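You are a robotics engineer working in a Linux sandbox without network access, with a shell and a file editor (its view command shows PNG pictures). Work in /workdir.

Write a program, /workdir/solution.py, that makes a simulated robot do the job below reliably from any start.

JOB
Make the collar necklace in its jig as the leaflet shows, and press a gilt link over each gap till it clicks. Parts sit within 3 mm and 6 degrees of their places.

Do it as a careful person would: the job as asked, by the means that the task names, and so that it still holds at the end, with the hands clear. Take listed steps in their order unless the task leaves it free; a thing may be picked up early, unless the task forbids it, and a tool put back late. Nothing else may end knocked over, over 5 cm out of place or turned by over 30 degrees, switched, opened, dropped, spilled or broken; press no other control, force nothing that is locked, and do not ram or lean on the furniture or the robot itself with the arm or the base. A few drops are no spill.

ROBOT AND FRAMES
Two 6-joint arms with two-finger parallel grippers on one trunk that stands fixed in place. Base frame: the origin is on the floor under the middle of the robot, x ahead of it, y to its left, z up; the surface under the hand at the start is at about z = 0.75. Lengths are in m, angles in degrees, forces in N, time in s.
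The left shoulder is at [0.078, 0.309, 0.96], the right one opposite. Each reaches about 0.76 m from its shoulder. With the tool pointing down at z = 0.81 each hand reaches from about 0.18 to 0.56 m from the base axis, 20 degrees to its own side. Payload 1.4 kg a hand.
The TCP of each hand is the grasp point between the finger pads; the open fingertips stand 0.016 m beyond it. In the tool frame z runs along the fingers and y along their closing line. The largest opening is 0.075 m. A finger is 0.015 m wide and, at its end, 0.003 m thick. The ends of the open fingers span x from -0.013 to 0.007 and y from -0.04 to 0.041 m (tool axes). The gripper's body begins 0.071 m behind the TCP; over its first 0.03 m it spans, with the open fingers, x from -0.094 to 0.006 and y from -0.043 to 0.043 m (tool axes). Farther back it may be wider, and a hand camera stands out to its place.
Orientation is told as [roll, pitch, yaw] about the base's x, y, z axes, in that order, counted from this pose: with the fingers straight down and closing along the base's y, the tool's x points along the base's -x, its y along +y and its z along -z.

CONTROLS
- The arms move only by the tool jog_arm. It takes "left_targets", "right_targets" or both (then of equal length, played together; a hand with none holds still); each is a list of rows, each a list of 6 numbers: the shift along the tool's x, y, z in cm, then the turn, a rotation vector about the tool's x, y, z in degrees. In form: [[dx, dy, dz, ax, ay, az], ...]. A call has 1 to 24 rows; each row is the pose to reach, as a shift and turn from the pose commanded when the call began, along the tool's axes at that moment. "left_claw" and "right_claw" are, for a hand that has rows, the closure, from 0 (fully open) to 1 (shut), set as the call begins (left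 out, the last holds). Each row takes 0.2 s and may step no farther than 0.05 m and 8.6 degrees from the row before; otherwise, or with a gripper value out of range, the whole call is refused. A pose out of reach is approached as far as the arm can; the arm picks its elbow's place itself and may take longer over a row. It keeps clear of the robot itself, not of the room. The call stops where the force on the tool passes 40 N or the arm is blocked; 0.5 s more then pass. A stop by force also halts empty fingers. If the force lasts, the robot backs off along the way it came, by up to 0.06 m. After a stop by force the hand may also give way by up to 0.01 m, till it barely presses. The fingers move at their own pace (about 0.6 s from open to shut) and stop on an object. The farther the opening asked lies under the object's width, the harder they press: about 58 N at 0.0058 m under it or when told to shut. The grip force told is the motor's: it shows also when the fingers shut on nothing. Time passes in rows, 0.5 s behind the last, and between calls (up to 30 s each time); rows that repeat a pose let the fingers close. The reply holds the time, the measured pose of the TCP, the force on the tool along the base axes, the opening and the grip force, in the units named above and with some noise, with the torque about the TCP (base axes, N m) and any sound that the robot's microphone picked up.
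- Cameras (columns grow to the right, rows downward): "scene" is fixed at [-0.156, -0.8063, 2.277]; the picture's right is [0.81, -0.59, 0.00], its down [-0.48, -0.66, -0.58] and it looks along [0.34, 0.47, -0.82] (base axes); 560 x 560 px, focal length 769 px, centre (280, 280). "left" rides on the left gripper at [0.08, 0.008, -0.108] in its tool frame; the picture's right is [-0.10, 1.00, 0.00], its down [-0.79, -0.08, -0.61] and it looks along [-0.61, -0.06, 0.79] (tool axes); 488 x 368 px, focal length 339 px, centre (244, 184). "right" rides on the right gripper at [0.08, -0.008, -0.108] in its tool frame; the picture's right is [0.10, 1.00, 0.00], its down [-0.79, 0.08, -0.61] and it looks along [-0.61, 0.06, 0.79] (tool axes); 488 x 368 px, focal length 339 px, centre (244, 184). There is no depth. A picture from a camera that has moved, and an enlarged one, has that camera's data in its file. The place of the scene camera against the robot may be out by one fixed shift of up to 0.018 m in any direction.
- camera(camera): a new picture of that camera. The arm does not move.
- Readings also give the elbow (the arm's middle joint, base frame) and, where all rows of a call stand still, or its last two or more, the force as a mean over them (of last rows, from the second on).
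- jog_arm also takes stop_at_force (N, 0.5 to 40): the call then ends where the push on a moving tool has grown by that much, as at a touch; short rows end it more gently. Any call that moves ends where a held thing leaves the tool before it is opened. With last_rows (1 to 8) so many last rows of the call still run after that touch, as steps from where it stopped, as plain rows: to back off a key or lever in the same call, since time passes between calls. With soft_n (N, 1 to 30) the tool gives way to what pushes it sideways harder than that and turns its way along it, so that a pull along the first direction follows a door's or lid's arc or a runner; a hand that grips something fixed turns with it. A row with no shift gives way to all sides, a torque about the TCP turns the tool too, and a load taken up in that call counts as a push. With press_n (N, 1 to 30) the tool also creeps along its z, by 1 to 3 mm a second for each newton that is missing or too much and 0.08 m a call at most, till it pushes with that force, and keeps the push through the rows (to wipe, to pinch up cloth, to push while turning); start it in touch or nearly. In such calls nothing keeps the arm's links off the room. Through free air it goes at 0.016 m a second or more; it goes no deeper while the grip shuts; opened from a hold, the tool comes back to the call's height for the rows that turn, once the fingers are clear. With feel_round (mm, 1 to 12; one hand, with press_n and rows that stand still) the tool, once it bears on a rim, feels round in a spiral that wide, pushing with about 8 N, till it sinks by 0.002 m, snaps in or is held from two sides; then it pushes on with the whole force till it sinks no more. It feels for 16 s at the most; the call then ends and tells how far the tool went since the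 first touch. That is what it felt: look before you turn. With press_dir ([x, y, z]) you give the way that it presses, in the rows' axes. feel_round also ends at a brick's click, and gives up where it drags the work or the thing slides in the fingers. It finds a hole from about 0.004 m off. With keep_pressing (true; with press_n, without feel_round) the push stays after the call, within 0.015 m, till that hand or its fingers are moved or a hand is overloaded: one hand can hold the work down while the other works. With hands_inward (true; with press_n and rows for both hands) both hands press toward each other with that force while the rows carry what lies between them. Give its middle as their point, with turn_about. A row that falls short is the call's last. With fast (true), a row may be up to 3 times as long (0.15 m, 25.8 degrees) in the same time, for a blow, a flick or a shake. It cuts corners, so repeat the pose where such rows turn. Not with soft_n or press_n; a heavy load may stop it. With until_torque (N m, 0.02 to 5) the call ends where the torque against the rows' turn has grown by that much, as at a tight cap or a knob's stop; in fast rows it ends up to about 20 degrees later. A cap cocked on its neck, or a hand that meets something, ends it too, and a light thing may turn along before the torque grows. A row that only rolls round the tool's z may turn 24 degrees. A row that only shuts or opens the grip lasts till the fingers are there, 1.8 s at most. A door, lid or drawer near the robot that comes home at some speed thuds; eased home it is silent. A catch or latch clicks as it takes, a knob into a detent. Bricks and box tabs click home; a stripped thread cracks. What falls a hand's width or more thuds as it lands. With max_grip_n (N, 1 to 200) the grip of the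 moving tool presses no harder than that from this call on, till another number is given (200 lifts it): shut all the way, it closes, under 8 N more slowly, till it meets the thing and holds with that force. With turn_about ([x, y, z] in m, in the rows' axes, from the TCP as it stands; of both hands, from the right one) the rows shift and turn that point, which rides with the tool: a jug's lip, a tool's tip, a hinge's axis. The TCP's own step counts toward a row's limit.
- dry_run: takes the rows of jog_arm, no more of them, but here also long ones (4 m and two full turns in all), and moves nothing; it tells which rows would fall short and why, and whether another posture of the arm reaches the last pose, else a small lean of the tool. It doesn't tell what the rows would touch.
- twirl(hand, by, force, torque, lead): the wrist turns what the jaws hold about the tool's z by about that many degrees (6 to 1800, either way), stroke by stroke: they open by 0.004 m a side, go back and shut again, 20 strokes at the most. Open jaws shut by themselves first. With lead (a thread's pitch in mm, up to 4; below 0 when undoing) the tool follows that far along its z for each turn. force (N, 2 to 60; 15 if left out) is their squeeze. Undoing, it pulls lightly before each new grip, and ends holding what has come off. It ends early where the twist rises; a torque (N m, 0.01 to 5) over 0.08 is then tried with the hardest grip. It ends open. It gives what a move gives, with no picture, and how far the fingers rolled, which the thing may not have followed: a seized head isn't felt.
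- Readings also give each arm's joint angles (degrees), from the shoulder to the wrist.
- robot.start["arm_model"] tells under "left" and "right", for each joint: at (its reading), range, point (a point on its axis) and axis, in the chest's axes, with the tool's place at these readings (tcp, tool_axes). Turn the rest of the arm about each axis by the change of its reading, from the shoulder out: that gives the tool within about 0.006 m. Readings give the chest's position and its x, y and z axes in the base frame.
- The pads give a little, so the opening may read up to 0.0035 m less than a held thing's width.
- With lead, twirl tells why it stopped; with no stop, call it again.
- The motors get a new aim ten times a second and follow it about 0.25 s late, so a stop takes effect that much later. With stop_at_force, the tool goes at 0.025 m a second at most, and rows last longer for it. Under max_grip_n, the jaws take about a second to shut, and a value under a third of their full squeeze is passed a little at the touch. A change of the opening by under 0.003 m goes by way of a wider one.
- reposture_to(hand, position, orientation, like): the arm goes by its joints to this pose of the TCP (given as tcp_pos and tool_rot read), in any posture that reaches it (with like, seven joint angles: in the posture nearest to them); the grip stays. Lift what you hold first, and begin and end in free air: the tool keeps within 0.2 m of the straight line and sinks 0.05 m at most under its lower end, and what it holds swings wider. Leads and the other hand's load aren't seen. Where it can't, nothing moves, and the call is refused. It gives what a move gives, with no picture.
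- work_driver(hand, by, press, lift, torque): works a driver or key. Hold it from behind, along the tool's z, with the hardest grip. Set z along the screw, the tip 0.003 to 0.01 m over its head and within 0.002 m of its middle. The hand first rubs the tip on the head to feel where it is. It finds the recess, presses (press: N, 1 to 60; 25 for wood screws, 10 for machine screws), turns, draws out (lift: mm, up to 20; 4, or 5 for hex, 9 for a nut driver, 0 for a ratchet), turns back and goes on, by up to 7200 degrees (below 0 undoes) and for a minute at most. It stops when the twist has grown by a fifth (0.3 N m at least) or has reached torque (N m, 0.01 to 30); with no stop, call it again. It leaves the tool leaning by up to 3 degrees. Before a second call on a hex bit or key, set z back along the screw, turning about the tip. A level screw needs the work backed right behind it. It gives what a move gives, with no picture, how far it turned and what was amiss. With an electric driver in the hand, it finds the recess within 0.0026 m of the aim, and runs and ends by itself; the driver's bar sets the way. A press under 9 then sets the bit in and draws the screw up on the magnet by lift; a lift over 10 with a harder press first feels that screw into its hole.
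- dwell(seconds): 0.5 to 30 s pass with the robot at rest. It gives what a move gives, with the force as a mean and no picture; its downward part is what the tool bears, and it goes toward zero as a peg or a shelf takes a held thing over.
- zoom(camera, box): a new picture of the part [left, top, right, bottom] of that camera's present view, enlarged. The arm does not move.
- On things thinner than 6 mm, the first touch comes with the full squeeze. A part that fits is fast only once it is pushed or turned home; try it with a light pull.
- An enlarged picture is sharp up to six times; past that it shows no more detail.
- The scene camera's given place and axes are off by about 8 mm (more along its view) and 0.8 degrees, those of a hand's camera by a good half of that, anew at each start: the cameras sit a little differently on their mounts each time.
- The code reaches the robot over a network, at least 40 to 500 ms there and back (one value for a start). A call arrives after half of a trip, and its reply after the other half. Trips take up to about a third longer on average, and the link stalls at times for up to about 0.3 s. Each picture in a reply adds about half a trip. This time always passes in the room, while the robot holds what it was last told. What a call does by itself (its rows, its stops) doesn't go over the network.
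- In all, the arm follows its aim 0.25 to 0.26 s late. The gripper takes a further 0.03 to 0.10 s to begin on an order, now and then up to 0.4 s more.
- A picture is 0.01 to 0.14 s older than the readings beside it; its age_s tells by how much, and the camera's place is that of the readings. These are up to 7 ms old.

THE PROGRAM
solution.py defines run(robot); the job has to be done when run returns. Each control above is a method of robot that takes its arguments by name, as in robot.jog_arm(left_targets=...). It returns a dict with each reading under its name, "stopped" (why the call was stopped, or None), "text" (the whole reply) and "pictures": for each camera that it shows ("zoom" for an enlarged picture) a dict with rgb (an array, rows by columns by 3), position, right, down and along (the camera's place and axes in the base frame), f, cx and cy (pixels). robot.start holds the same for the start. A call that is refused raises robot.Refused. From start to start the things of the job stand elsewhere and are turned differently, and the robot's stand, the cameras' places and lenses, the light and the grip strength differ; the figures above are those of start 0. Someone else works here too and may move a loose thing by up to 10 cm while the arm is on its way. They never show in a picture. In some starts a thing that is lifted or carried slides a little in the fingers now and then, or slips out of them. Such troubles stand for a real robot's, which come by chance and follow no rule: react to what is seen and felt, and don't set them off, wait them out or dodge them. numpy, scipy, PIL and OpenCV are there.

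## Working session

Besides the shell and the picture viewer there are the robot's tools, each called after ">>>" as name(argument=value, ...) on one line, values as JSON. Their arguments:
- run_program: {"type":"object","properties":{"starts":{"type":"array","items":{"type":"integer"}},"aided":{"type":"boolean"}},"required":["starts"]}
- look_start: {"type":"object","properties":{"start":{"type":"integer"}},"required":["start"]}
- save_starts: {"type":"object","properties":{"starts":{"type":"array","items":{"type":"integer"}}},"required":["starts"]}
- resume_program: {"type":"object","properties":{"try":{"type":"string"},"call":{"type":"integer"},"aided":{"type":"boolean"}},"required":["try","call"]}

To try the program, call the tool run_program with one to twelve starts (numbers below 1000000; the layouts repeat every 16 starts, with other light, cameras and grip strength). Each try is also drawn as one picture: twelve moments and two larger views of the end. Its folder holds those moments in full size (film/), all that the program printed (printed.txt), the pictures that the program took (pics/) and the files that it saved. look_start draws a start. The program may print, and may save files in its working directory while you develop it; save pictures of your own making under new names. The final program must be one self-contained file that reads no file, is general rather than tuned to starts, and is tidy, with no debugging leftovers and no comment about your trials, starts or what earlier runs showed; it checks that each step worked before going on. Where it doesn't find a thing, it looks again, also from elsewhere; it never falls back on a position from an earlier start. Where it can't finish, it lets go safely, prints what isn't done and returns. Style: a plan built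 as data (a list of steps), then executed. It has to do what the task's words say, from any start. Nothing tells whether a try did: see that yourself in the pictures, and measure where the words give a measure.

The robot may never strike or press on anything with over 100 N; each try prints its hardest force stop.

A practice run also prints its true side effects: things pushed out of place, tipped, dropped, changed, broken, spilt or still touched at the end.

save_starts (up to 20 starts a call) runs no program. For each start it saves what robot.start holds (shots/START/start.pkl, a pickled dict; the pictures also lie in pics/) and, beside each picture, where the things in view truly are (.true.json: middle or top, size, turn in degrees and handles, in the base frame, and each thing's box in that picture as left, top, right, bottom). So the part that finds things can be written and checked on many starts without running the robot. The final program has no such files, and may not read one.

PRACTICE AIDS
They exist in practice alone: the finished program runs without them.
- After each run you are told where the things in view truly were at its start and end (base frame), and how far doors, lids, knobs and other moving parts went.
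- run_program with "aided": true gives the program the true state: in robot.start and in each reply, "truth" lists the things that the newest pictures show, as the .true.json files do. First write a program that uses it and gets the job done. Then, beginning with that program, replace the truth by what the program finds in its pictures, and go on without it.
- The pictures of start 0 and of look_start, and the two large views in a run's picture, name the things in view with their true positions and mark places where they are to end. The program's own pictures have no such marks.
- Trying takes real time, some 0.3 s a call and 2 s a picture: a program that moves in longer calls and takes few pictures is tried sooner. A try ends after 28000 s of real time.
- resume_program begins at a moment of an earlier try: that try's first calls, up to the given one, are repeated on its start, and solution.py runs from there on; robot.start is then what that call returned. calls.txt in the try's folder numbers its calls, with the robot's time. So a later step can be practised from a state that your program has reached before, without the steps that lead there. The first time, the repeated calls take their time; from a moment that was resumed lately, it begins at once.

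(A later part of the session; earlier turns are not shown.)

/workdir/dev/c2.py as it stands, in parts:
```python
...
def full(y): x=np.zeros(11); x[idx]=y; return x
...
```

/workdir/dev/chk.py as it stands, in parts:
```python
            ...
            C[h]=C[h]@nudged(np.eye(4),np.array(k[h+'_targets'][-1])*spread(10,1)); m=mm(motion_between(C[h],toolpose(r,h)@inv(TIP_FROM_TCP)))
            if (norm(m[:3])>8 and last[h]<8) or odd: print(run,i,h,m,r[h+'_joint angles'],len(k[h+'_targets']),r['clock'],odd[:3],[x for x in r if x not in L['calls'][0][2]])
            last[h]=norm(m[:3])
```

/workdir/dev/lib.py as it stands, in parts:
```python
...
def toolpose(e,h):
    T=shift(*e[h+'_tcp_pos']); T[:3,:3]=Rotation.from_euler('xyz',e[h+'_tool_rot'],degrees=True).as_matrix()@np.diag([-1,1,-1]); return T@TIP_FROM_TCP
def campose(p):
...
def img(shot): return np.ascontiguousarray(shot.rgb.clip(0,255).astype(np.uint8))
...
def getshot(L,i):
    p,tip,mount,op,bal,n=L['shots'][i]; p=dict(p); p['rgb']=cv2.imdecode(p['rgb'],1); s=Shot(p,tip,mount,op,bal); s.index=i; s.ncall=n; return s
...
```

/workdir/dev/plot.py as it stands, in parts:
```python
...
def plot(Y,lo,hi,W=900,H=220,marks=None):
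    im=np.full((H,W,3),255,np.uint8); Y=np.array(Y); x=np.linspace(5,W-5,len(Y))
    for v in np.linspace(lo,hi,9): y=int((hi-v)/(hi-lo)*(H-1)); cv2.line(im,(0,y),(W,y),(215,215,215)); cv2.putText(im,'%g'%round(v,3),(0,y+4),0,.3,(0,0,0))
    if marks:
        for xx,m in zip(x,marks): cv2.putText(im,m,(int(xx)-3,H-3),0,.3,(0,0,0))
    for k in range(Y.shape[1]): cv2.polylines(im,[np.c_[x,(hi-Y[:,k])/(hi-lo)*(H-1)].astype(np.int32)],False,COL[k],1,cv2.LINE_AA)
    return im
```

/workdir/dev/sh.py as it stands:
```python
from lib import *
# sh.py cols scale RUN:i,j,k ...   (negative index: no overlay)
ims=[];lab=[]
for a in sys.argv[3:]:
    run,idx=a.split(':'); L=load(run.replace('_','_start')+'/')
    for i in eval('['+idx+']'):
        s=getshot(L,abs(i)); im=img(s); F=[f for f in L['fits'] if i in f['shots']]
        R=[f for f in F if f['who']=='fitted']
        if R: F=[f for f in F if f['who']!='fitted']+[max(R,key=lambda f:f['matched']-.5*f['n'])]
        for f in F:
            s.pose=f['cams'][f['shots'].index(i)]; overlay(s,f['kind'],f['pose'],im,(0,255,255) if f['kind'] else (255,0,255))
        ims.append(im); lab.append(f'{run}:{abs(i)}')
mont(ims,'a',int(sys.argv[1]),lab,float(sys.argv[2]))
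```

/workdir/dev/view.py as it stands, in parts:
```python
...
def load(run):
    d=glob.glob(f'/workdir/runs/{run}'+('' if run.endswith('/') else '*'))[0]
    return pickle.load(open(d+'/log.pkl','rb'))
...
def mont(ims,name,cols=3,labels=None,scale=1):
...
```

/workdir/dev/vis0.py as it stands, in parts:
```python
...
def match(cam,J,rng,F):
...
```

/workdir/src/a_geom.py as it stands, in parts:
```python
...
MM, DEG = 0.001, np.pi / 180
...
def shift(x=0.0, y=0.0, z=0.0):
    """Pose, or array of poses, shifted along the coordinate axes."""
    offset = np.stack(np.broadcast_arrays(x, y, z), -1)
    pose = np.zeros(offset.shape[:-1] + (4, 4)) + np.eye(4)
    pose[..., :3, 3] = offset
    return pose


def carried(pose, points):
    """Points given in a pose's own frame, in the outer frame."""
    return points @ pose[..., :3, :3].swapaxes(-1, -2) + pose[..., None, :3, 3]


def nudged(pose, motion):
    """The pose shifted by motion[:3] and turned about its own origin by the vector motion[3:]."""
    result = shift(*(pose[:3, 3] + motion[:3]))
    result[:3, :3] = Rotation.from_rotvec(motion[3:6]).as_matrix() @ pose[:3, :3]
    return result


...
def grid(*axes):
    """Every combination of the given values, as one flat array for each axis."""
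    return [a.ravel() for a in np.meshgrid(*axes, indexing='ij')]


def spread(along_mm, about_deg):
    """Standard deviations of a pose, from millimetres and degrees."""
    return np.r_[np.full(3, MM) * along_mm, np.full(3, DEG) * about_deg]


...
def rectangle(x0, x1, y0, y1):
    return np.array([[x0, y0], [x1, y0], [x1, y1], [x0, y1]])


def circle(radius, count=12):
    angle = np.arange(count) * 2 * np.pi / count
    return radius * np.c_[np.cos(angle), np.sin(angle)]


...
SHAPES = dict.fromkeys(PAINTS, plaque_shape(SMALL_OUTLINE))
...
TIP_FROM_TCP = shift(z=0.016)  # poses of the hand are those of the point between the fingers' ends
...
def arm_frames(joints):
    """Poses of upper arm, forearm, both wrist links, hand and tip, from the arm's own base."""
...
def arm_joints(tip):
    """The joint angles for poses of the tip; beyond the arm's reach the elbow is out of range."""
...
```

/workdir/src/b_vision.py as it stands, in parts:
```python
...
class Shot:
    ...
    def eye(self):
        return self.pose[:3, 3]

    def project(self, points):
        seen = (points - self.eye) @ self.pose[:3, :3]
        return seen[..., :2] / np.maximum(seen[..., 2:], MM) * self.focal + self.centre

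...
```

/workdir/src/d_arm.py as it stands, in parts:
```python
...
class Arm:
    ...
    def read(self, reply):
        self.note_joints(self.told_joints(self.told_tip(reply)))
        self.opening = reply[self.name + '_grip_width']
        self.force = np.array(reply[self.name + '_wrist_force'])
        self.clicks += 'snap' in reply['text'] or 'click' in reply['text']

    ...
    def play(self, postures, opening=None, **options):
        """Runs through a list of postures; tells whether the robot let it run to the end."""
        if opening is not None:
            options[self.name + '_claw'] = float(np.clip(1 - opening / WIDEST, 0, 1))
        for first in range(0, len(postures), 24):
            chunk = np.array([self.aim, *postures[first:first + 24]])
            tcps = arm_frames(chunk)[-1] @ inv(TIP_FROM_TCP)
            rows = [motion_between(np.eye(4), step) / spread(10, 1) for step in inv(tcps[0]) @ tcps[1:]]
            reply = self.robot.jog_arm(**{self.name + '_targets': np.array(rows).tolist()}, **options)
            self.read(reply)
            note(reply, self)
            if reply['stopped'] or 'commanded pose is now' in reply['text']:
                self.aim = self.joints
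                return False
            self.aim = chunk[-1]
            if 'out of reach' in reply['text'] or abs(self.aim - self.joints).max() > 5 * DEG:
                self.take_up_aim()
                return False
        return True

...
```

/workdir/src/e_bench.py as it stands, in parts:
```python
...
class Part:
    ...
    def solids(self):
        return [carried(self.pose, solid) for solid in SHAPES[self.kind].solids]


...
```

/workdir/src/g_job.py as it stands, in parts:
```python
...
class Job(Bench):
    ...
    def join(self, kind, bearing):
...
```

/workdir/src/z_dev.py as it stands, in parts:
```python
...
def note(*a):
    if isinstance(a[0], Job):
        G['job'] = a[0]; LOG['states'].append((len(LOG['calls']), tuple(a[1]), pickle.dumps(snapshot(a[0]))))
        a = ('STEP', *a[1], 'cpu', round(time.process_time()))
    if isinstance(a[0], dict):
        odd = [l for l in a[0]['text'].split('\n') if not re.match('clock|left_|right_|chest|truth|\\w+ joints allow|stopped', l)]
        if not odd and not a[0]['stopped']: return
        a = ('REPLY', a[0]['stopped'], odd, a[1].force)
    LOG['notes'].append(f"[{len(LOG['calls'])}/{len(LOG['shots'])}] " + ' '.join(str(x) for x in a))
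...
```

```bash
cd /workdir; grep -E "STEP|SEAT|jig|over|bear|SETBACK" runs/014_start0/notes.txt | grep -v hover | cut -c1-190 | head -80
```

```text
[0/0] STEP calibrate None None cpu 0
[71/28] STEP survey None None cpu 9
[164/73] STEP lay white 180 cpu 21
[177/76] jig [-1.1 -0.2 -0.5 -0.1 0. -0.1] 33 34
[180/76] over [ 0.8 -0.1 3.7 -0.2 -0.1 0. ]
[181/76] bear 5.0 [ 2.1 1.4 2.1 0.2 -0.5 -0.1] [-0.1 -0.1 3. ]
[185/77] jig [-1.2 0.1 -0.2 -0. -0. 0.1] 29 66
[185/77] SEAT [ 1.8 1. 1.7 2. -3.2 -0.1] share 1.00/176 at [-88.3 1. 777.1] tilt 4 err [ 0.7 -0. -0.9] yaw -0.0 truetilt 4
[185/77] STEP lay red 140 cpu 22
[197/80] jig [ 1.5 0.4 -0.3 -0. 0. -0.4] 68 100
[198/80] over [ 0.3 -0.5 4.8 -0. -0.1 0.1]
[199/80] bear 5.0 [ 1.2 -0.9 0.9 -0.2 -0.4 0. ] [ 1. -0.3 3.3]
[203/81] jig [ 0.8 0.1 -0.5 -0. -0. -0.4] 73 99
[203/81] SEAT [ 1.2 -0.9 1.7 0.1 -4.1 0.6] share 1.00/147 at [-59. 49.6 777.1] tilt 4 err [-2. -0.4 -0.9] yaw 0.7 truetilt 6
[203/81] STEP lay red -140 cpu 22
[214/84] jig [ 1.8 -0.5 0.2 0.1 0. -0. ] 67 96
[218/84] over [ 0. 0.3 4.1 -0. 0. 0.1]
[219/84] bear 5.0 [ 0.8 -0.6 1. -0.2 -0.1 0. ] [-0.4 0.7 1.4]
[223/85] jig [-1.9 -2.6 0.5 -0. -0.1 0. ] 99 124
[223/85] SEAT [ 2.7 -0.9 1.3 0.3 -5.2 0.1] share 1.00/147 at [-57.5 -51.5 776.7] tilt 5 err [ 1.5 0.5 -1.3] yaw -0.0 truetilt 5
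[223/85] STEP lay green 100 cpu 23
[233/88] jig [ 2.2 -2.1 0.7 0. 0. -0.1] 65 128
[238/88] over [-0.4 0.2 5. 0.1 0.1 0.1]
[239/88] bear 5.0 [ 1. -0.8 1.4 -0.1 -0.2 -0.1] [ 1.1 -0.9 2.8]
[243/89] jig [ 1.6 -3.9 -0.9 -0.1 0.1 -0.7] 60 113
[243/89] SEAT [ 0.5 0.9 2.3 -2.8 -3.2 1.1] share 0.82/145 at [-13.2 78.4 777.7] tilt 4 err [-3.2 2.4 -0.3] yaw 0.2 truetilt 6
[243/89] STEP lay green -100 cpu 23
[253/92] jig [ 2.4 -3.4 0.9 -0. -0. -0.1] 78 120
[254/92] over [ 0.7 -0.2 4.5 -0.1 0.1 -0. ]
[255/92] bear 5.0 [ 2.7 -1.9 0. -0.5 -0.4 -0.1] [ 0.4 -0.6 0.4]
[259/93] jig [ 3.7 -2.8 -1.3 0. 0.4 0.9] 68 116
[259/93] SEAT [ 0.6 -3.1 2.9 -0.5 -0.4 -1.4] share 0.96/148 at [-13.1 -80.5 778.3] tilt 1 err [-2.1 1.5 0.3] yaw -0.4 truetilt 0
[259/93] STEP lay blue 60 cpu 24
[273/96] jig [ 3.9 -2.3 1.4 0.1 0. -0.4] 92 151
[276/96] over [ 0.6 -0.1 4.8 0. -0.2 0. ]
[277/96] bear 5.0 [ 1.1 -0.3 -1.3 -0.1 -0.5 -0. ] [-0.3 -0.4 1. ]
[281/97] jig [ 2.2 -4.3 -1.2 0.4 0.1 -0. ] 54 123
[281/97] SEAT [ 4.7 1.6 1.4 -0.8 -0.8 -0.6] share 0.96/148 at [ 44. 69.8 776.8] tilt 1 err [ 0. 2.8 -1.2] yaw 0.4 truetilt 0
[281/97] STEP lay blue -60 cpu 24
[298/100] bear 1.5 [ 0.6 -0.2 0.4 -0.2 -0.4 0. ] [ 0.1 -1.1 0. ]
[319/105] jig [ 3.3 -4.3 2.9 0.4 -0.1 0.2] 173 232
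[323/105] over [-0.5 0.1 4.4 -0.2 0.1 -0.1]
[324/105] bear 5.0 [ 1.7 0.9 -1.5 0. -0.3 -0.2] [2.8 1.7 1.8]
[328/106] jig [ 2. -3.8 4. 0.4 -0.1 -0.7] 112 229
[328/106] SEAT [ 5.8 1.8 -2.3 -0.9 -0.4 1.6] share 1.00/133 at [ 45.1 -66.3 773.1] tilt 1 err [ 1.1 4.7 -4.9] yaw 0.6 truetilt 0
[328/106] STEP lay yellow 20 cpu 30
[339/109] jig [ 0.7 -1.7 0.5 -0.1 0.1 1.4] 69 236
[347/109] over [-0.7 1.2 2.4 0.2 0.1 0.1]
[348/109] bear 5.0 [ 1.1 -0.1 0. -0.2 -0.3 0.2] [ 3.4 -2.1 2.1]
[352/110] jig [ 2.4 -3. -0.1 0.1 -0.1 0.5] 106 263
[352/110] SEAT [-1.3 1.1 0.7 2.3 1.6 0.2] share 0.77/136 at [ 72.7 28. 776.1] tilt 3 err [ 0.7 -1. -0.9] yaw -0.8 truetilt 3
[352/110] STEP lay yellow -20 cpu 31
[365/113] bear 1.5 [ 0.6 -0.2 0.2 -0.1 0.1 -0.1] [ 0.2 -0.7 1.9]
[385/118] jig [ 2.8 -3.6 1.5 -0.1 -0. 2. ] 186 367
[386/118] over [-0.4 0.2 3.7 -0. 0.1 -0.1]
[387/118] bear 5.0 [ 2.7 1.6 -0.2 0.3 -0.7 -0. ] [1.5 0.5 0.8]
[391/119] jig [ 0.8 2.9 -0.5 -0.2 0. 1. ] 152 345
[391/119] SEAT [ 5.6 -3.4 1.7 -1.1 -6. 0.4] share 0.84/145 at [ 79.5 -30.3 777.1] tilt 6 err [-0.5 -2.3 0.1] yaw -0.5 truetilt 6
[391/119] STEP survey None None cpu 37
[406/126] STEP join link 160 cpu 38
[416/129] jig [ 1.2 -1.5 0.5 -0.4 0.3 -1.1] 319 748
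[418/129] over [ 0.4 0.2 8.3 0. -0.1 0.1]
[419/129] bear 2.0 [ 2.3 -1.9 4.5 -0.5 -0.5 0.2] [ 0.6 -0.4 3.3]
[421/130] jig [ 1.1 -1.9 0.6 -0.3 0.1 -1. ] 310 719
[422/130] over [ 0.3 -0.4 9.6 -0.1 -0.4 -0.1]
[423/130] bear 2.0 [ 1.6 -1.6 4.6 -0.2 -0.6 -0.1] [0.2 0.3 3.1]
[425/131] jig [ 1.8 -2.7 0.6 -0.2 -0.3 -0.5] 316 719
[428/131] over [-0.8 -0.2 9.7 -0.1 0.3 0. ]
[429/131] bear 2.0 [ 2.1 -1.6 7.3 -0.6 -0.7 -0. ] [-1.3 1.2 4.1]
[430/131] bear 16.0 [ 2.9 -2.4 6. -0.8 -0.8 -0. ] [-1.6 1.2 9.9]
[434/132] jig [ 1.4 -1.4 0.4 -1. 0.1 0.8] 395 882
[434/132] SEAT [-0.4 -1.9 0.1 0. -0. 0.3] share 0.10/58 at [-71.7 24. 785.4] tilt 0 err [ 9.3 -2. -6.6] yaw 8.3 truetilt 95
[434/132] STEP join link 120 cpu 40
[448/135] jig [-2.2 2. -1.5 -0.2 0. -0.4] 140 270
[456/135] over [ 1.3 1.4 11.3 0.3 -0.2 -0.1]
[457/135] bear 2.0 [ 2. 2.8 11.1 0.8 -0.5 -0.3] [0.9 1.8 4.2]
[459/136] jig [-1.6 1.3 -1.4 -0.2 0.1 -0.1] 152 303
[460/136] over [ 0.6 0. 10.2 0.1 -0.1 -0.2]
[461/136] bear 2.0 [ 2.3 1.7 8.4 0.6 -0.6 -0.3] [2.7 1.7 3.5]
[463/137] jig [-1.6 2.4 -1.6 -0.1 0.1 -0.4] 112 190
```

```bash
cd /workdir/dev; cat > t20.py <<'E'
from lib import *
D=[]
def jac(q):
    fr=arm_frames(q); tcp=(fr[-1]@inv(TIP_FROM_TCP))[:3,3]
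    ax=[np.array([0,0,1.])]+[f[:3,a] for f,a in zip(fr,(Y,Y,Y,X,Z))]; pt=[np.zeros(3)]+[f[:3,3] for f in fr[:5]]
    return np.array([np.r_[np.cross(a,tcp-p),a] for a,p in zip(ax,pt)]).T
for run in ['014_start0/','014_start6/','014_start7/']:
    L=load(run)
    for h,side in (('left',1),('right',-1)):
        base=shift(.06,.3*side,.96); aim=toolpose(L['start'],h)@inv(TIP_FROM_TCP); R=[]
        for name,k,r in L['calls']:
            if name=='jog_arm' and h+'_targets' in k:
                aim=aim@nudged(np.eye(4),np.array(k[h+'_targets'][-1])*spread(10,1))
                if r['stopped'] or 'commanded pose is now' in r['text']: aim=toolpose(r,h)@inv(TIP_FROM_TCP); print('stop',r['stopped']); continue
                q=arm_joints(inv(base)@toolpose(r,h)); qa=arm_joints(inv(base)@aim@TIP_FROM_TCP)
                tau=-jac(q).T@np.r_[r[h+'_wrist_force'],r[h+'_wrist_torque']]
                R.append(np.r_[qa-q,tau,norm(r[h+'_wrist_force'])])
        R=np.array(R); D.append(R)
        print(run,h,len(R),[np.polyfit(R[:,j],R[:,6+j],1).round(2).tolist() for j in range(6)])
import matplotlib; matplotlib.use('Agg'); import matplotlib.pyplot as plt
f,a=plt.subplots(2,3,figsize=(12,7))
for R in D:
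    for j in range(6): a.flat[j].plot(R[:,j]/DEG,R[:,6+j],'.',ms=3); a.flat[j].grid(True)
plt.tight_layout(); plt.savefig('/workdir/pics/a.png',dpi=75)
E
python3 t20.py; grep -h REPLY ../runs/014_start*/notes.txt | cut -c1-200 | head -20; grep SETBACK ../runs/014_start*/notes.txt | cut -c8-150
```

```text
014_start0/ left 203 [[31.9, 0.03], [27.9, -0.09], [69.51, -0.01], [-4.75, -0.1], [0.84, -0.01], [1.83, -0.01]]
014_start0/ right 192 [[30.98, 0.03], [15.27, 0.09], [1.41, 0.06], [1.79, -0.04], [-1.56, -0.01], [9.43, 0.01]]
014_start6/ left 192 [[10.42, -0.02], [18.98, -0.0], [21.39, -0.09], [9.19, -0.05], [-0.16, 0.01], [6.17, -0.01]]
014_start6/ right 164 [[10.79, -0.01], [19.23, 0.01], [1.84, 0.05], [6.54, 0.01], [-1.55, 0.01], [5.77, 0.01]]
014_start7/ left 182 [[15.7, -0.05], [19.78, 0.06], [7.45, 0.02], [18.78, 0.0], [-1.84, 0.01], [3.64, 0.02]]
014_start7/ right 675 [[15.44, 0.04], [20.07, 0.27], [19.38, -0.09], [-6.83, 0.07], [2.1, -0.01], [3.57, 0.02]]
[444/139] REPLY None ['heard: snap'] [-1.5 2. 8.3]
[1035/242] REPLY None ['heard: snap'] [-0.9 0.6 1.5]
[1108/256] REPLY None ['heard: snap'] [-0.9 -0.5 0.4]
/014_start0/notes.txt:[540/147] SETBACK join link 40 the right hand cannot be lifted
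/014_start0/notes.txt:[550/152] SETBACK join link 40 no such part was found within reach
/014_start0/notes.txt:[550/152] SETBACK join link 40 no such part was found within reach
/014_start2/notes.txt:[266/92] SETBACK lay green -100 no such part was found within reach
/014_start2/notes.txt:[266/92] SETBACK lay green -100 no such part was found within reach
/014_start2/notes.txt:[266/92] SETBACK lay green -100 no such part was found within reach
/014_start6/notes.txt:[502/149] SETBACK join link 80 the right hand cannot be lifted
/014_start6/notes.txt:[513/154] SETBACK join link 80 no such part was found within reach
/014_start6/notes.txt:[513/154] SETBACK join link 80 no such part was found within reach
/014_start7/notes.txt:[205/89] SETBACK lay red 140 the part is no longer where it was
/014_start7/notes.txt:[659/173] SETBACK join link 0 something keeps the fingers from the part
/014_start7/notes.txt:[684/179] SETBACK join link 0 something keeps the fingers from the partTraceback (most recent call last):
  File "/workdir/dev/t20.py", line 20, in <module>
    import matplotlib; matplotlib.use('Agg'); import matplotlib.pyplot as plt
    ^^^^^^^^^^^^^^^^^
ModuleNotFoundError: No module named 'matplotlib'
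```

```bash
cd /workdir/dev; cat >> lib.py <<'E'
def scatter(panels,cols=3,w=360,h=260):
    ims=[];lab=[]
    C=[(220,0,0),(0,150,0),(0,0,230),(200,130,0),(150,0,180),(0,160,170),(90,90,90),(255,100,160)]
    for title,sets in panels:
        A=np.vstack(sets); lo,hi=np.percentile(A,.2,0),np.percentile(A,99.8,0); im=np.full((h,w,3),255,np.uint8)
        f=lambda p:((p-lo)/(hi-lo+1e-9)*[w-20,-(h-20)]+[10,h-10])
        o=f(np.zeros(2)).astype(int); cv2.line(im,(0,o[1]),(w,o[1]),(170,170,170)); cv2.line(im,(o[0],0),(o[0],h),(170,170,170))
        for s,c in zip(sets,C*9):
            for p in f(s).astype(int): cv2.circle(im,tuple(map(int,p)),1,c,-1)
        cv2.rectangle(im,(0,0),(w-1,h-1),(0,0,0)); cv2.putText(im,f'{title} x {lo[0]:.2f}..{hi[0]:.2f} y {lo[1]:.2f}..{hi[1]:.2f}',(5,h-4),0,.42,(0,0,0),1,cv2.LINE_AA); ims.append(im); lab.append('')
    mont(ims,'a',cols,lab,1)
E
sed -i '/^import matplotlib/,$d' t20.py; echo "scatter([(f'j{j+1}',[np.c_[R[:,j]/DEG,R[:,6+j]] for R in D]) for j in range(6)])" >> t20.py; python3 t20.py >/dev/null; sed -n '/STEP join link 40/,$p' ../runs/014_start0/notes.txt | cut -c1-200 | head -30
```

```text
[499/142] STEP join link 40 cpu 42
[499/142] MOVE link 40 from [ -0. -228. 771.] up 1.00 cost 0.6 right g511 w29+14 p-30>-30 final
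[501/143] hover [ 1. -0.1 -0.6 -0. -0. 4.6] share 0.98/74 at [ 0.6 -227.9 770.8] tilt 0 err [ 0.6 -0.9 0.8] yaw -1.1 truetilt 0
[503/143] at grasp [ 0.2 1.1 -0.4 -0.1 -0.1 -0. ]
[504/143] gripped 28.1 [-0.6 0.4 -2.2 0.2 0.1 0.1]
[506/144] hold [ 0.6 0. -0. 0.1 -1.7 -0.3] share 0.95/51 at [ -0.3 -228. 802.3] tilt 2 err [ 0.8 -0. 0.3] yaw -0.0 truetilt 1
[509/145] hold [ 0.1 -0.4 0. -0.1 -0.8 0.4] share 0.63/50 at [ 58.3 49.1 801.3] tilt 1 err [ 0.4 0.1 -0.7] yaw -0.4 truetilt 0
[509/145] jig [ 0.2 0.6 0.1 -0.1 0.1 0.1] 162 331
[517/145] over [ 0.6 0.3 10.7 -0.1 -0.1 -0.1]
[518/145] bear 2.0 [ 1.4 0.7 9.5 0.1 -0.4 -0.1] [0.9 0.8 3.5]
[520/146] hold [ 0. -0.5 -0.1 0.3 -0.5 -0. ] share 0.56/48 at [ 58.5 47.8 798.8] tilt 1 err [ 1.5 -0.2 -0.2] yaw -0.1 truetilt 2
[520/146] jig [ 0.7 0.3 0.2 -0.1 -0. 0.2] 141 312
[524/146] over [ 0. 0.3 9.4 0.1 -0.1 0. ]
[525/146] bear 2.0 [ 0.6 1. 6.8 0.4 -0.3 -0.1] [-0.8 -1.3 2.5]
[527/147] hold [ -1.4 -0.8 2.8 5.1 -26.7 3.3] share 0.67/49 at [ 60.6 50.7 794.9] tilt 27 err [ 5.1 1.7 -1.7] yaw -7.9 truetilt 2
[527/147] jig [ 0.7 1.1 -0.2 -0.1 0.1 0.2] 136 303
[532/147] over [-82. -60.1 -5.2 0.1 -0.3 -0.2]
[533/147] bear 2.0 [-83.2 -60.9 -6.8 -0.2 0.1 -0.2] [-1.6 -1.1 2.8]
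[534/147] bear 16.0 [-85.6 -62.8 -7.7 -0.7 0.7 -0.2] [-3.6 -2.3 4.7]
[540/147] SETBACK join link 40 the right hand cannot be lifted
[546/150] spots link [[34, 122, -7], [29, 6, 44], [25, -21, -3], [19, 116, 86], [18, 118, 56], [15, 2, 124]]
[550/152] examine link [122. -8. 768.] share 0.73/66 at [ 98.6 -16.3 778.3] tilt 90 err [ 95.8 -55.1 2.3] yaw 82.2 truetilt 90
[550/152] SETBACK join link 40 no such part was found within reach
[550/152] SETBACK join link 40 no such part was found within reach
```

View /workdir/pics/a.png

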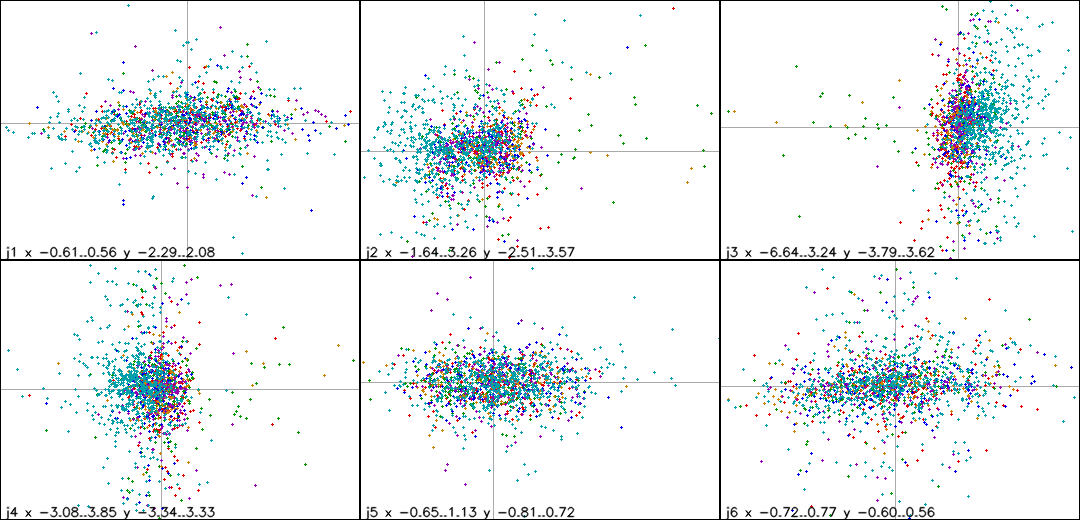

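```bash
cd /workdir/dev; cat > t21.py <<'E'
from lib import *
def jac(q):
    fr=arm_frames(q); tcp=(fr[-1]@inv(TIP_FROM_TCP))[:3,3]
    ax=[np.array([0,0,1.])]+[f[:3,a] for f,a in zip(fr,(Y,Y,Y,X,Z))]; pt=[np.zeros(3)]+[f[:3,3] for f in fr[:5]]
    return np.array([np.r_[np.cross(a,tcp-p),a] for a,p in zip(ax,pt)]).T
import os
for run in sorted(os.listdir('/workdir/runs')):
    if not os.path.exists(f'/workdir/runs/{run}/log.pkl') or run<'010': continue
    L=load(run+'/')
    for h,side in (('left',1),('right',-1)):
        base=shift(.06,.3*side,.96); aim=toolpose(L['start'],h)@inv(TIP_FROM_TCP); A=[];B=[];F=[]
        for name,k,r in L['calls']:
            if name=='jog_arm' and h+'_targets' in k:
                rows=k[h+'_targets']; aim=aim@nudged(np.eye(4),np.array(rows[-1])*spread(10,1))
                if r['stopped'] or 'commanded pose is now' in r['text'] or 'press_n' in k or 'out of reach' in r['text']: break
                q=arm_joints(inv(base)@toolpose(r,h)); qa=arm_joints(inv(base)@aim@TIP_FROM_TCP)
                if q[2]<45*DEG or len(rows)<2 or not np.allclose(rows[-1],rows[-2]): continue
                w=np.r_[[1/.5]*3,[1/.03]*3]
                A.append(-(inv(jac(q).T)*(qa-q))*w[:,None]); B.append(np.r_[r[h+'_wrist_force'],r[h+'_wrist_torque']]*w); F.append(norm(r[h+'_wrist_force']))
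                if F[-1]>7: print('   ',((qa-q)/DEG).round(2),(-jac(q).T@np.r_[r[h+'_wrist_force'],r[h+'_wrist_torque']]).round(2),r[h+'_wrist_force'],r[h+'_wrist_torque'])
        A,B,F=map(np.array,(A,B,F))
        if len(F) and (F>3.5).sum()>2:
            k=F>3.5; x=np.linalg.lstsq(A[k].reshape(-1,6),B[k].ravel(),rcond=None)[0]; print(run,h,k.sum(),x,np.std(A[k]@x-B[k],0))
E
python3 t21.py | head -50
```

```text
Traceback (most recent call last):
  File "/workdir/dev/t21.py", line 11, in <module>
    base=shift(.06,.3*side,.96); aim=toolpose(L['start'],h)@inv(TIP_FROM_TCP); A=[];B=[];F=[]
                                              ~^^^^^^^^^
TypeError: list indices must be integers or slices, not str
```

```bash
cd /workdir/dev; sed -i "s/    L=load(run+'\/')/    L=load(run+'\/')\n    if type(L)!=dict: continue/" t21.py; python3 t21.py | head -50
```

```text
    [ 0.06  0.09 -0.04 -0.07  0.01  0.2 ] [-0.49 -0.41 -2.51 -1.95  0.14 -0.12] [-6.4, 6.3, 1.1] [0.03, 0.08, -0.01]
012_start30 right 3 [ 52.95  33.49  -7.37 -20.13 -52.36  -6.93] [0.32 0.26 0.73 1.45 1.21 1.01]
    [-0.21  0.38 -2.59  0.89 -0.09 -0.33] [-1.18 -2.3  -2.79 -1.97  0.28  0.23] [-8.1, -1.7, -2.8] [-0.01, -0.08, -0.04]
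    [-0.25 -0.31  0.21 -0.33 -0.25  0.19] [ 0.32  0.53  1.66  1.46 -0.2  -0.09] [6.7, 2.5, 0.0] [-0.02, 0.04, 0.05]
013_start0 left 19 [-1.94  1.21  2.34 -3.35  4.59  2.66] [9.15 4.13 3.   1.71 1.85 1.38]
    [ 0.18  0.51 -0.55  0.26  0.11 -0.06] [ 0.82 -0.52 -1.57 -1.62  0.   -0.36] [-4.5, -5.6, 0.5] [-0.02, 0.05, -0.07]
    [-0.23 -0.82  0.9  -0.69 -0.19  0.35] [-0.6  -1.44 -2.9  -2.26 -0.38  0.52] [-9.7, -5.2, -1.1] [-0.02, -0.1, 0.05]
    [-0.21  0.63 -1.42  1.22 -0.2  -0.12] [-1.58  1.6   3.28  2.95  0.37  0.52] [12.3, 4.3, 0.3] [0.02, 0.05, -0.05]
    [-0.32 -0.26 -0.21  0.07 -0.28 -0.21] [ 0.2  -1.43 -2.5  -2.    0.2  -0.31] [-9.2, 1.1, -1.0] [-0.05, -0.04, -0.03]
013_start0 right 11 [19.09 -2.54 -2.16  0.96  0.96  6.57] [11.58  5.69  2.34  0.96  1.29  1.13]
    [-0.09  0.35 -0.31 -0.08 -0.06  0.6 ] [ 0.09 -0.79 -2.55 -1.77  0.03  0.37] [-6.3, 4.2, -0.3] [0.04, -0.09, 0.09]
    [-0.21 -0.09 -0.28  0.14 -0.29 -0.32] [-1.11 -1.16 -2.74 -2.13  0.2  -0.39] [-9.4, 3.1, -0.2] [-0.03, -0.08, -0.06]
    [ 0.4   0.26 -0.87  0.42  0.5   0.18] [ 0.69 -0.56 -1.77 -1.37 -0.37 -0.04] [-6.9, -1.9, 0.5] [0.02, -0.05, 0.0]
    [-0.24 -0.34  0.85 -0.5  -0.01 -0.23] [ 1.09 -1.75 -3.15 -2.43  0.15 -0.39] [-9.7, -2.3, -5.4] [0.05, -0.06, 0.1]
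013_start6 left 10 [-30.47   1.23  -1.8    0.98  10.9    5.06] [11.51  4.79  3.46  0.71  2.36  1.64]
    [-0.16 -0.    0.14 -0.09  0.11  0.39] [-1.12 -1.23 -2.5  -1.6   0.01  0.28] [-6.6, 1.7, -4.5] [0.01, -0.04, -0.04]
    [-0.11  0.32 -0.22  0.12 -0.27 -0.09] [-0.98 -0.85 -2.77 -2.29  0.06 -0.41] [-9.6, 3.3, 0.8] [-0.09, 0.0, -0.05]
    [ 0.21 -0.06  0.13  0.02 -0.31  0.31] [-0.64 -1.51 -3.08 -2.5  -0.26  0.43] [-10.2, -0.1, -4.9] [-0.08, -0.08, -0.07]
    [-0.45  1.06 -1.47  0.72  0.18 -0.19] [-0.58 -0.95 -1.86 -1.65  0.04  0.26] [-4.7, 5.3, -0.5] [0.02, -0.01, -0.01]
013_start6 right 8 [ 0.52 17.57 -3.95 -5.27  6.79  1.04] [8.3  4.8  4.49 2.12 1.61 1.31]
    [0.45 0.18 0.17 0.05 0.29 0.4 ] [ 0.23  0.69  2.21  1.59 -0.11 -0.31] [5.6, -4.4, 0.4] [0.01, 0.08, -0.05]
    [ 0.01  0.77 -0.86  0.1   0.34  0.06] [ 1.02 -1.11 -2.57 -2.17 -0.23 -0.38] [-8.8, -3.7, -0.2] [-0.02, -0.01, -0.01]
    [-0.1   0.58 -0.75  0.77  0.41 -0.17] [-0.18  1.09  2.25  1.87  0.09 -0.  ] [7.9, -1.5, 0.6] [0.03, 0.03, -0.01]
    [ 0.11  0.35 -0.33  0.29 -0.23 -0.37] [-0.14 -1.77 -3.42 -2.95  0.01 -0.58] [-12.0, 2.3, -0.2] [-0.01, -0.04, -0.07]
    [-0.    2.74  1.03 -2.68 -0.02 -0.08] [ 0.01  3.61  1.74 -0.17  0.08  0.01] [-1.6, 1.2, 9.9] [0.27, 0.21, 0.08]
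014_start0 left 22 [ 0.6   5.96 -5.42  8.28 -1.02  0.86] [9.55 4.79 4.48 1.23 1.98 1.35]
    [-0.31  0.32 -0.28  0.22 -0.2  -0.38] [-0.75 -0.71 -2.51 -1.72  0.07 -0.27] [-7.9, -0.4, 0.5] [-0.05, -0.04, 0.02]
    [-0.01  2.32  0.95 -2.34 -0.05 -0.39] [-0.26  2.68  0.46 -1.13  0.16 -0.18] [-3.9, -3.2, 6.9] [-0.04, -0.11, 0.02]
    [ 0.14  1.87 -4.61  2.93 -0.18 -0.13] [ 0.36 -1.3  -2.75 -2.09  0.24 -0.28] [-7.1, -6.4, -4.3] [0.03, -0.08, -0.08]
014_start0 right 15 [32.1  -0.36  2.65 -2.37  4.78  3.16] [7.51 3.98 5.19 1.57 1.41 1.71]
    [ 0.4   0.46 -0.4   0.31  0.06  0.17] [-1.54  1.59  2.81  2.42  0.14 -0.32] [9.7, -5.8, 0.8] [-0.01, 0.08, -0.06]
    [-0.23 -0.02  0.33 -0.06 -0.15  0.48] [-0.34 -1.   -2.29 -1.6   0.06  0.25] [-3.2, 6.3, -0.4] [-0.07, -0.07, -0.03]
014_start2 left 10 [ -5.43   5.12 -22.34  21.47   7.71   1.24] [9.13 7.52 2.01 1.98 1.77 1.42]
    [ 0.29  0.28 -0.47  0.16 -0.18  0.08] [-0.1  -1.18 -2.76 -2.05  0.01 -0.06] [-7.6, -4.3, -0.6] [-0.04, 0.03, -0.08]
014_start2 right 8 [ 8.3   4.68 -1.57  7.65  3.56 -3.98] [7.52 5.4  4.85 1.98 1.32 1.59]
    [-0.22  0.26 -0.07  0.28 -0.13 -0.37] [-1.4  -1.05 -2.56 -2.04  0.35 -0.33] [-3.5, 8.6, -0.3] [-0.01, -0.1, 0.0]
    [-0.22  0.19 -0.01  0.03 -0.3  -0.39] [-1.46 -1.06 -2.74 -2.2   0.25 -0.41] [-9.5, 2.7, 0.1] [-0.11, -0.01, -0.04]
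    [ 0.2   0.62 -0.63  0.16  0.03  0.15] [-0.23 -1.21 -2.91 -2.34 -0.21  0.43] [-7.5, 5.9, -4.3] [0.01, -0.08, -0.01]
    [-0.03 -0.62  0.44 -0.11 -0.12  0.31] [-0.33  0.48  2.32  1.74  0.08 -0.01] [6.2, -4.2, -1.0] [0.0, 0.09, 0.01]
    [ 0.2  -0.75  0.55 -0.34  0.15  0.26] [-0.98  0.61  2.05  1.59  0.14  0.26] [6.9, -2.4, -0.2] [-0.04, 0.07, -0.05]
    [-0.04  2.06  0.72 -2.33 -0.19 -0.09] [-0.16  2.63  0.96 -0.37  0.05 -0.03] [-1.5, 2.0, 8.3] [0.03, 0.06, 0.02]
014_start6 left 15 [ 0.62 11.56 -3.09  6.48  7.71  0.3 ] [9.1  7.18 4.96 2.18 2.44 1.04]
    [-0.05 -0.14 -0.04 -0.03 -0.33  0.02] [ 0.58  0.19  2.08  1.5  -0.34  0.01] [6.5, 3.2, -1.6] [0.0, 0.02, -0.1]
    [-0.28  1.8   1.16 -2.09 -0.3  -0.22] [-0.17  4.62  3.23  0.72 -0.24  0.24] [1.9, 2.6, 9.4] [-0.16, 0.2, 0.07]
014_start6 right 14 [ -4.05   8.61 -10.08  12.72   5.     3.81] [6.82 5.07 4.36 1.68 2.11 1.65]
    [ 0.15  0.23 -0.14  0.01 -0.17 -0.58] [ 0.57 -1.03 -2.25 -1.96  0.11 -0.37] [-7.8, 0.2, -3.3] [0.02, 0.01, -0.01]
    [ 0.09  0.29 -0.15  0.16  0.08 -0.14] [-0.26 -1.7  -3.53 -2.71  0.15  0.03] [-9.2, 7.9, -1.2] [0.01, -0.1, 0.02]
    [ 0.06 -0.24 -0.01  0.11 -0.01 -0.16] [-0.97  0.47  2.44  1.97  0.21  0.31] [7.9, -2.8, -1.2] [-0.05, 0.01, -0.03]
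    [-0.2  -0.42  0.04  0.1  -0.23 -0.31] [ 0.59  0.79  2.28  1.89 -0.26 -0.12] [6.1, -6.6, -0.2] [0.08, 0.06, -0.04]
014_start7 left 23 [ 7.25  0.79  2.06 -1.81  0.03  2.87] [9.51 5.74 3.44 1.64 1.39 1.22]
```

```bash
cd /workdir/dev; cat > t22.py <<'E'
from lib import *
import re
L=load(sys.argv[1].replace('_','_start')+'/'); h=sys.argv[2]
for i in range(int(sys.argv[3]),int(sys.argv[4])):
    n,k,r=L['calls'][i]
    odd=[l[:260] for l in r['text'].split('\n') if not re.match('clock|left_|right_|chest|truth',l)]
    rows=k.get(h+'_targets')
    print(i+1,n,(len(rows),np.round(rows[-1],1)) if rows else {a:(np.round(b,3) if type(b)==list else b) for a,b in k.items()},r.get(h+'_tcp_pos'),r.get(h+'_joint angles'),r.get(h+'_wrist_force'),odd if n!='zoom' else '')
E
python3 t22.py 014_0 right 526 540; python3 sh.py 3 0.9 014_0:144,145,-147 014_7:-89,89,240
```

```text
527 zoom {'camera': 'right', 'box': array([ 29,   0, 481, 340])} None None None 
528 jog_arm (7, array([ 9.8,  0.8, -2.4, -5.5, 27.5, -3.7])) [0.4419, -0.0135, 0.7981] [36.1, 80.3, 0.0, 16.2, 85.8, 85.6, -8.8] [-2.5, -1.2, 0.6] ["right joints allow a turn about the tool's z of: [130.0, -110.0]"]
529 jog_arm (21, array([-0. ,  0.3,  0.1,  0. ,  0.1, -0.4])) [0.4395, -0.0133, 0.7965] [36.4, 79.8, 0.0, 17.7, 85.3, 85.6, -9.2] [2.6, 2.1, 1.4] ["right joints allow a turn about the tool's z of: [130.0, -110.0]"]
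530 jog_arm (21, array([ 0. ,  0.1,  0. , -0. ,  0.1,  0.4])) [0.4397, -0.0124, 0.802] [36.4, 79.7, 0.0, 16.5, 86.2, 85.6, -9.2] [-2.5, -1.7, 2.1] ["right joints allow a turn about the tool's z of: [130.0, -110.0]"]
531 jog_arm (21, array([ 0. , -0. ,  0. ,  0.1,  0.1,  0.1])) [0.4381, -0.0133, 0.7966] [36.4, 78.3, 0.0, 20.8, 83.8, 85.6, -8.7] [1.3, 0.4, 0.7] ["right joints allow a turn about the tool's z of: [130.0, -110.0]"]
532 reposture_to {'hand': 'right', 'position': array([ 0.44, -0.01,  0.8 ]), 'orientation': array([ 4.7,  2.1, 45.1])} [0.4391, -0.0123, 0.7974] [36.5, 78.1, 0.0, 20.9, 83.5, 85.6, -8.7] [5.7, 2.8, -1.1] []
533 jog_arm (17, array([-0.2, -0.2,  0.8, -0.2,  0. , -0.2])) [0.4385, -0.0136, 0.7959] [36.4, 79.7, 0.0, 18.1, 85.2, 85.6, -8.7] [-1.6, -1.1, 2.8] ["right joints allow a turn about the tool's z of: [130.0, -110.0]"]
534 jog_arm (6, array([-0.2, -0.1,  1.1,  0. , -0. , -0. ])) [0.4362, -0.0153, 0.7951] [36.4, 80.3, 0.0, 17.1, 86.3, 85.6, -8.7] [-3.6, -2.3, 4.7] ["right joints allow a turn about the tool's z of: [130.0, -10.0]"]
535 jog_arm (2, array([ 0.7,  0.3, -1.8, -0. ,  1. ,  0.3])) [0.4367, -0.0154, 0.794] [36.3, 80.5, 0.0, 16.9, 86.3, 85.6, -8.8] [3.6, 1.4, 1.8] ["right joints allow a turn about the tool's z of: [130.0, -110.0]"]
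536 jog_arm (3, array([-0.,  0.,  0., -0., -0., -0.])) [0.4362, -0.0158, 0.7979] [36.4, 79.7, 0.0, 17.7, 86.3, 85.8, -8.8] [-4.5, -2.6, 0.8] ["right joints allow a turn about the tool's z of: [130.0, -110.0]"]
537 jog_arm (6, array([ 0.7,  0.2, -3.6,  0.2, -0.4,  0. ])) [0.432, -0.0204, 0.828] [36.3, 75.4, 0.0, 19.6, 88.8, 85.8, -8.8] [2.4, 2.1, -0.9] ["right joints allow a turn about the tool's z of: [130.0, -110.0]"]
538 reposture_to {'hand': 'right', 'position': array([ 0.43, -0.02,  0.83]), 'orientation': array([ 4.7,  3.1, 45.1])} [0.4307, -0.0213, 0.8266] [36.3, 73.7, 0.0, 23.4, 86.9, 85.8, -8.9] [-4.4, -2.4, -0.7] []
539 jog_arm (2, array([ 0. , -0.1,  0.1, -0. ,  0.3,  0.4])) [0.4325, -0.0206, 0.8293] [36.2, 74.6, 0.0, 20.8, 88.2, 85.8, -8.7] [1.5, 0.0, 0.8] ["right joints allow a turn about the tool's z of: [130.0, -110.0]"]
540 reposture_to {'hand': 'right', 'position': array([ 0.43, -0.02,  0.83]), 'orientation': array([ 4.7,  2.9, 44.9])} [0.4309, -0.0206, 0.8274] [36.3, 74.5, 0.0, 21.7, 87.8, 85.8, -8.8] [-6.1, -4.1, 0.5] []
```

View /workdir/pics/a.png

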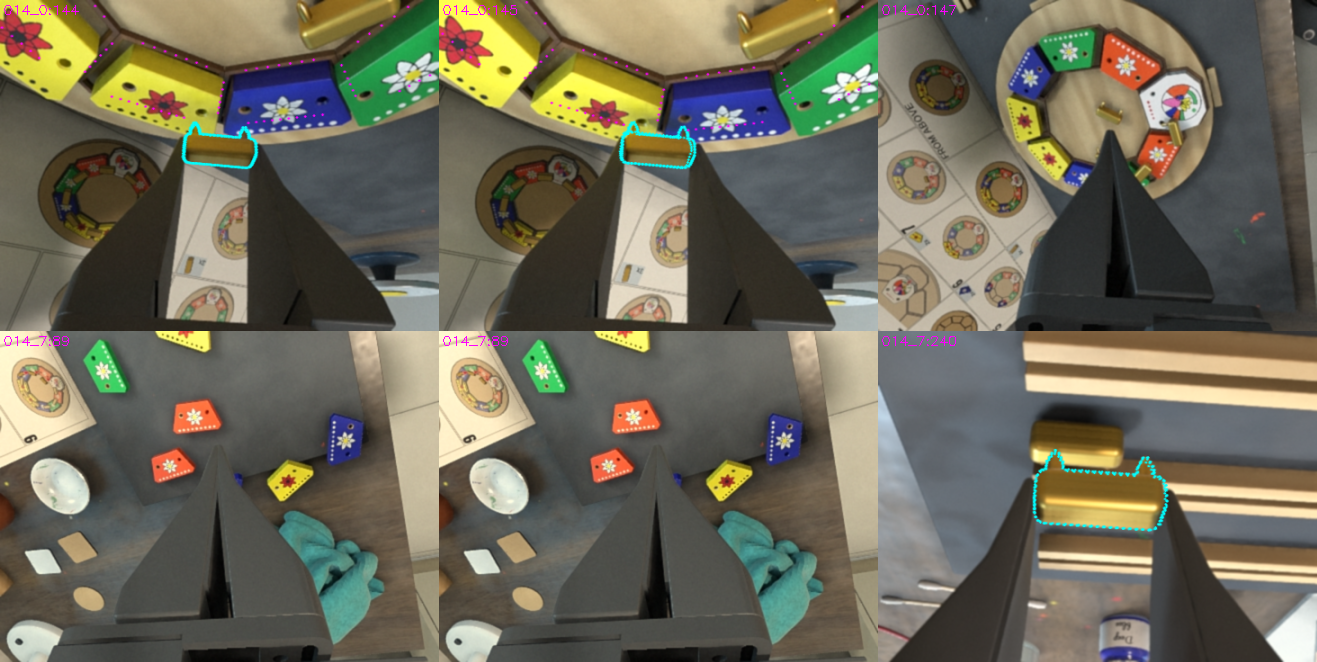

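```bash
cd /workdir/dev; cat > t23.py <<'E'
from lib import *
import os
for run in sorted(os.listdir('/workdir/runs')):
    if run<'012' or not os.path.exists(f'/workdir/runs/{run}/log.pkl'): continue
    L=load(run+'/'); out={}
    for f in L.get('fits',[]):
        if f['kind'] not in('link','yellow') or f['matched']<.85*f['n'] or f['n']<30: continue
        i=f['shots'][0]; key=(f['kind'],f['who']=='check_hold')
        if i in out.setdefault(key,{}): continue
        s=getshot(L,i); s.pose=f['cams'][0]; m=np.zeros(s.free.shape,np.uint8)
        cv2.fillConvexPoly(m,cv2.convexHull(s.project(carried(f['pose'],SHAPES[f['kind']].solids[0])).round().astype(np.int32)),1)
        m=cv2.erode(m,np.ones((5,5),np.uint8))*(s.free>.99); h=cv2.cvtColor(s.rgb,cv2.COLOR_RGB2HSV)[m>0]; out[key][i]=h[(h[:,1]>.4)&(h[:,0]>20)&(h[:,0]<90)]
    print(run,' | '.join(f"{k} {np.percentile(np.vstack(list(v.values()))[:,0],[10,25,50,75,90]).round()}" for k,v in sorted(out.items()) if k!=('yellow',True)))
E
python3 t23.py
```

```text
012_start17 
012_start18 
012_start23 
012_start30 
013_start0 ('link', False) [43. 44. 47. 51. 53.] | ('link', True) [39. 41. 42. 45. 46.] | ('yellow', False) [53. 55. 56. 56. 56.]
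013_start6 ('link', False) [41. 43. 46. 50. 52.] | ('link', True) [39. 39. 41. 43. 45.] | ('yellow', False) [53. 55. 55. 56. 56.]
014_start0 ('link', False) [41. 42. 46. 51. 54.] | ('link', True) [41. 42. 43. 45. 49.] | ('yellow', False) [53. 55. 55. 56. 57.]
014_start2 ('link', False) [43. 44. 46. 50. 52.] | ('yellow', False) [55. 57. 58. 58. 58.]
014_start6 ('link', False) [41. 42. 44. 49. 51.] | ('link', True) [40. 41. 42. 44. 45.] | ('yellow', False) [52. 54. 55. 56. 56.]
014_start7 ('link', False) [38. 39. 41. 45. 49.] | ('link', True) [38. 39. 40. 41. 44.] | ('yellow', False) [51. 53. 54. 55. 56.]
```

```bash
cd /workdir/dev; grep -E "green" ../runs/014_start2/notes.txt | cut -c1-200; ls ../runs/014_start2 ../runs/014_start2/film ../shots/2/pics; python3 - <<'E'
import json,glob
for s in range(16):
    d=json.load(open(glob.glob(f'/workdir/shots/{s}/pics/*scene.true.json')[0]))
    d=d['things'] if type(d)==dict else d
    print(s,[(t['name'][:12],t.get('centre')) for t in d if ('plaque' in t['name'] or 'link' in t['name']) and t['centre'][0]<.26])
E
```

```text
[98/39] spots green [[39, 80, 194], [36, -175, 16]]
[102/41] examine green [ 80. 194. 768.] share 0.97/337 at [ 85.9 189.6 763.3] tilt 0 err [-0.1 -0.4 0.3] yaw 0.1 truetilt 0
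[107/43] examine green [-176. 16. 768.] share 0.95/327 at [-182.6 25.9 760.7] tilt 20 err [-0.6 0.9 -0.3] yaw 0.0 truetilt 20
[250/88] STEP lay green 100 cpu 26
[250/88] MOVE green 100 from [ 86. 190. 763.] up 1.00 cost 2.0 right g26 w34+14 p-20>-20 final
[266/92] STEP lay green -100 cpu 26
[266/92] SETBACK lay green -100 no such part was found within reach
[266/92] SETBACK lay green -100 no such part was found within reach
[266/92] SETBACK lay green -100 no such part was found within reach
../runs/014_start2:
calls.txt
film
film.png
log.pkl
notes.txt
pics
printed.txt
solution.py

../runs/014_start2/film:
00_0s.png
01_30s.png
02_54s.png
03_75s.png
04_103s.png
05_141s.png
06_179s.png
07_234s.png
08_295s.png
09_349s.png
10_432s.png
11_518s.png

../shots/2/pics:
000_left.json
000_left.png
000_left.true.json
000_right.json
000_right.png
000_right.true.json
000_scene.json
000_scene.png
000_scene.true.json
0 []
1 []
2 [('centre plaqu', [0.258, -0.36, 0.763]), ('painted plaq', [0.179, -0.075, 0.761]), ('gilt link', [0.241, -0.424, 0.766])]
3 []
4 []
5 []
6 [('centre plaqu', [0.258, -0.284, 0.763]), ('gilt link', [0.247, 0.019, 0.766])]
7 []
8 []
9 [('centre plaqu', [0.21, -0.346, 0.763]), ('gilt link', [0.212, -0.184, 0.766])]
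10 [('painted plaq', [0.258, 0.294, 0.763]), ('painted plaq', [0.241, 0.206, 0.763]), ('painted plaq', [0.241, 0.11, 0.763])]
11 []
12 []
13 []
14 []
15 []
```

```bash
cd /workdir/dev; python3 - <<'E'
from lib import *
L=load('014_start2/')
ims=[img(getshot(L,i)) for i in (41,42,35,36,37)]
sc=cv2.imread('/workdir/shots/2/pics/000_scene.png')[...,::-1]; ims.append(cv2.resize(np.ascontiguousarray(sc[170:400,130:435]),(488,368),interpolation=cv2.INTER_CUBIC))
mont(ims,'a',3,list('abcdef'),0.9)
E
```

```text
(no output)
```

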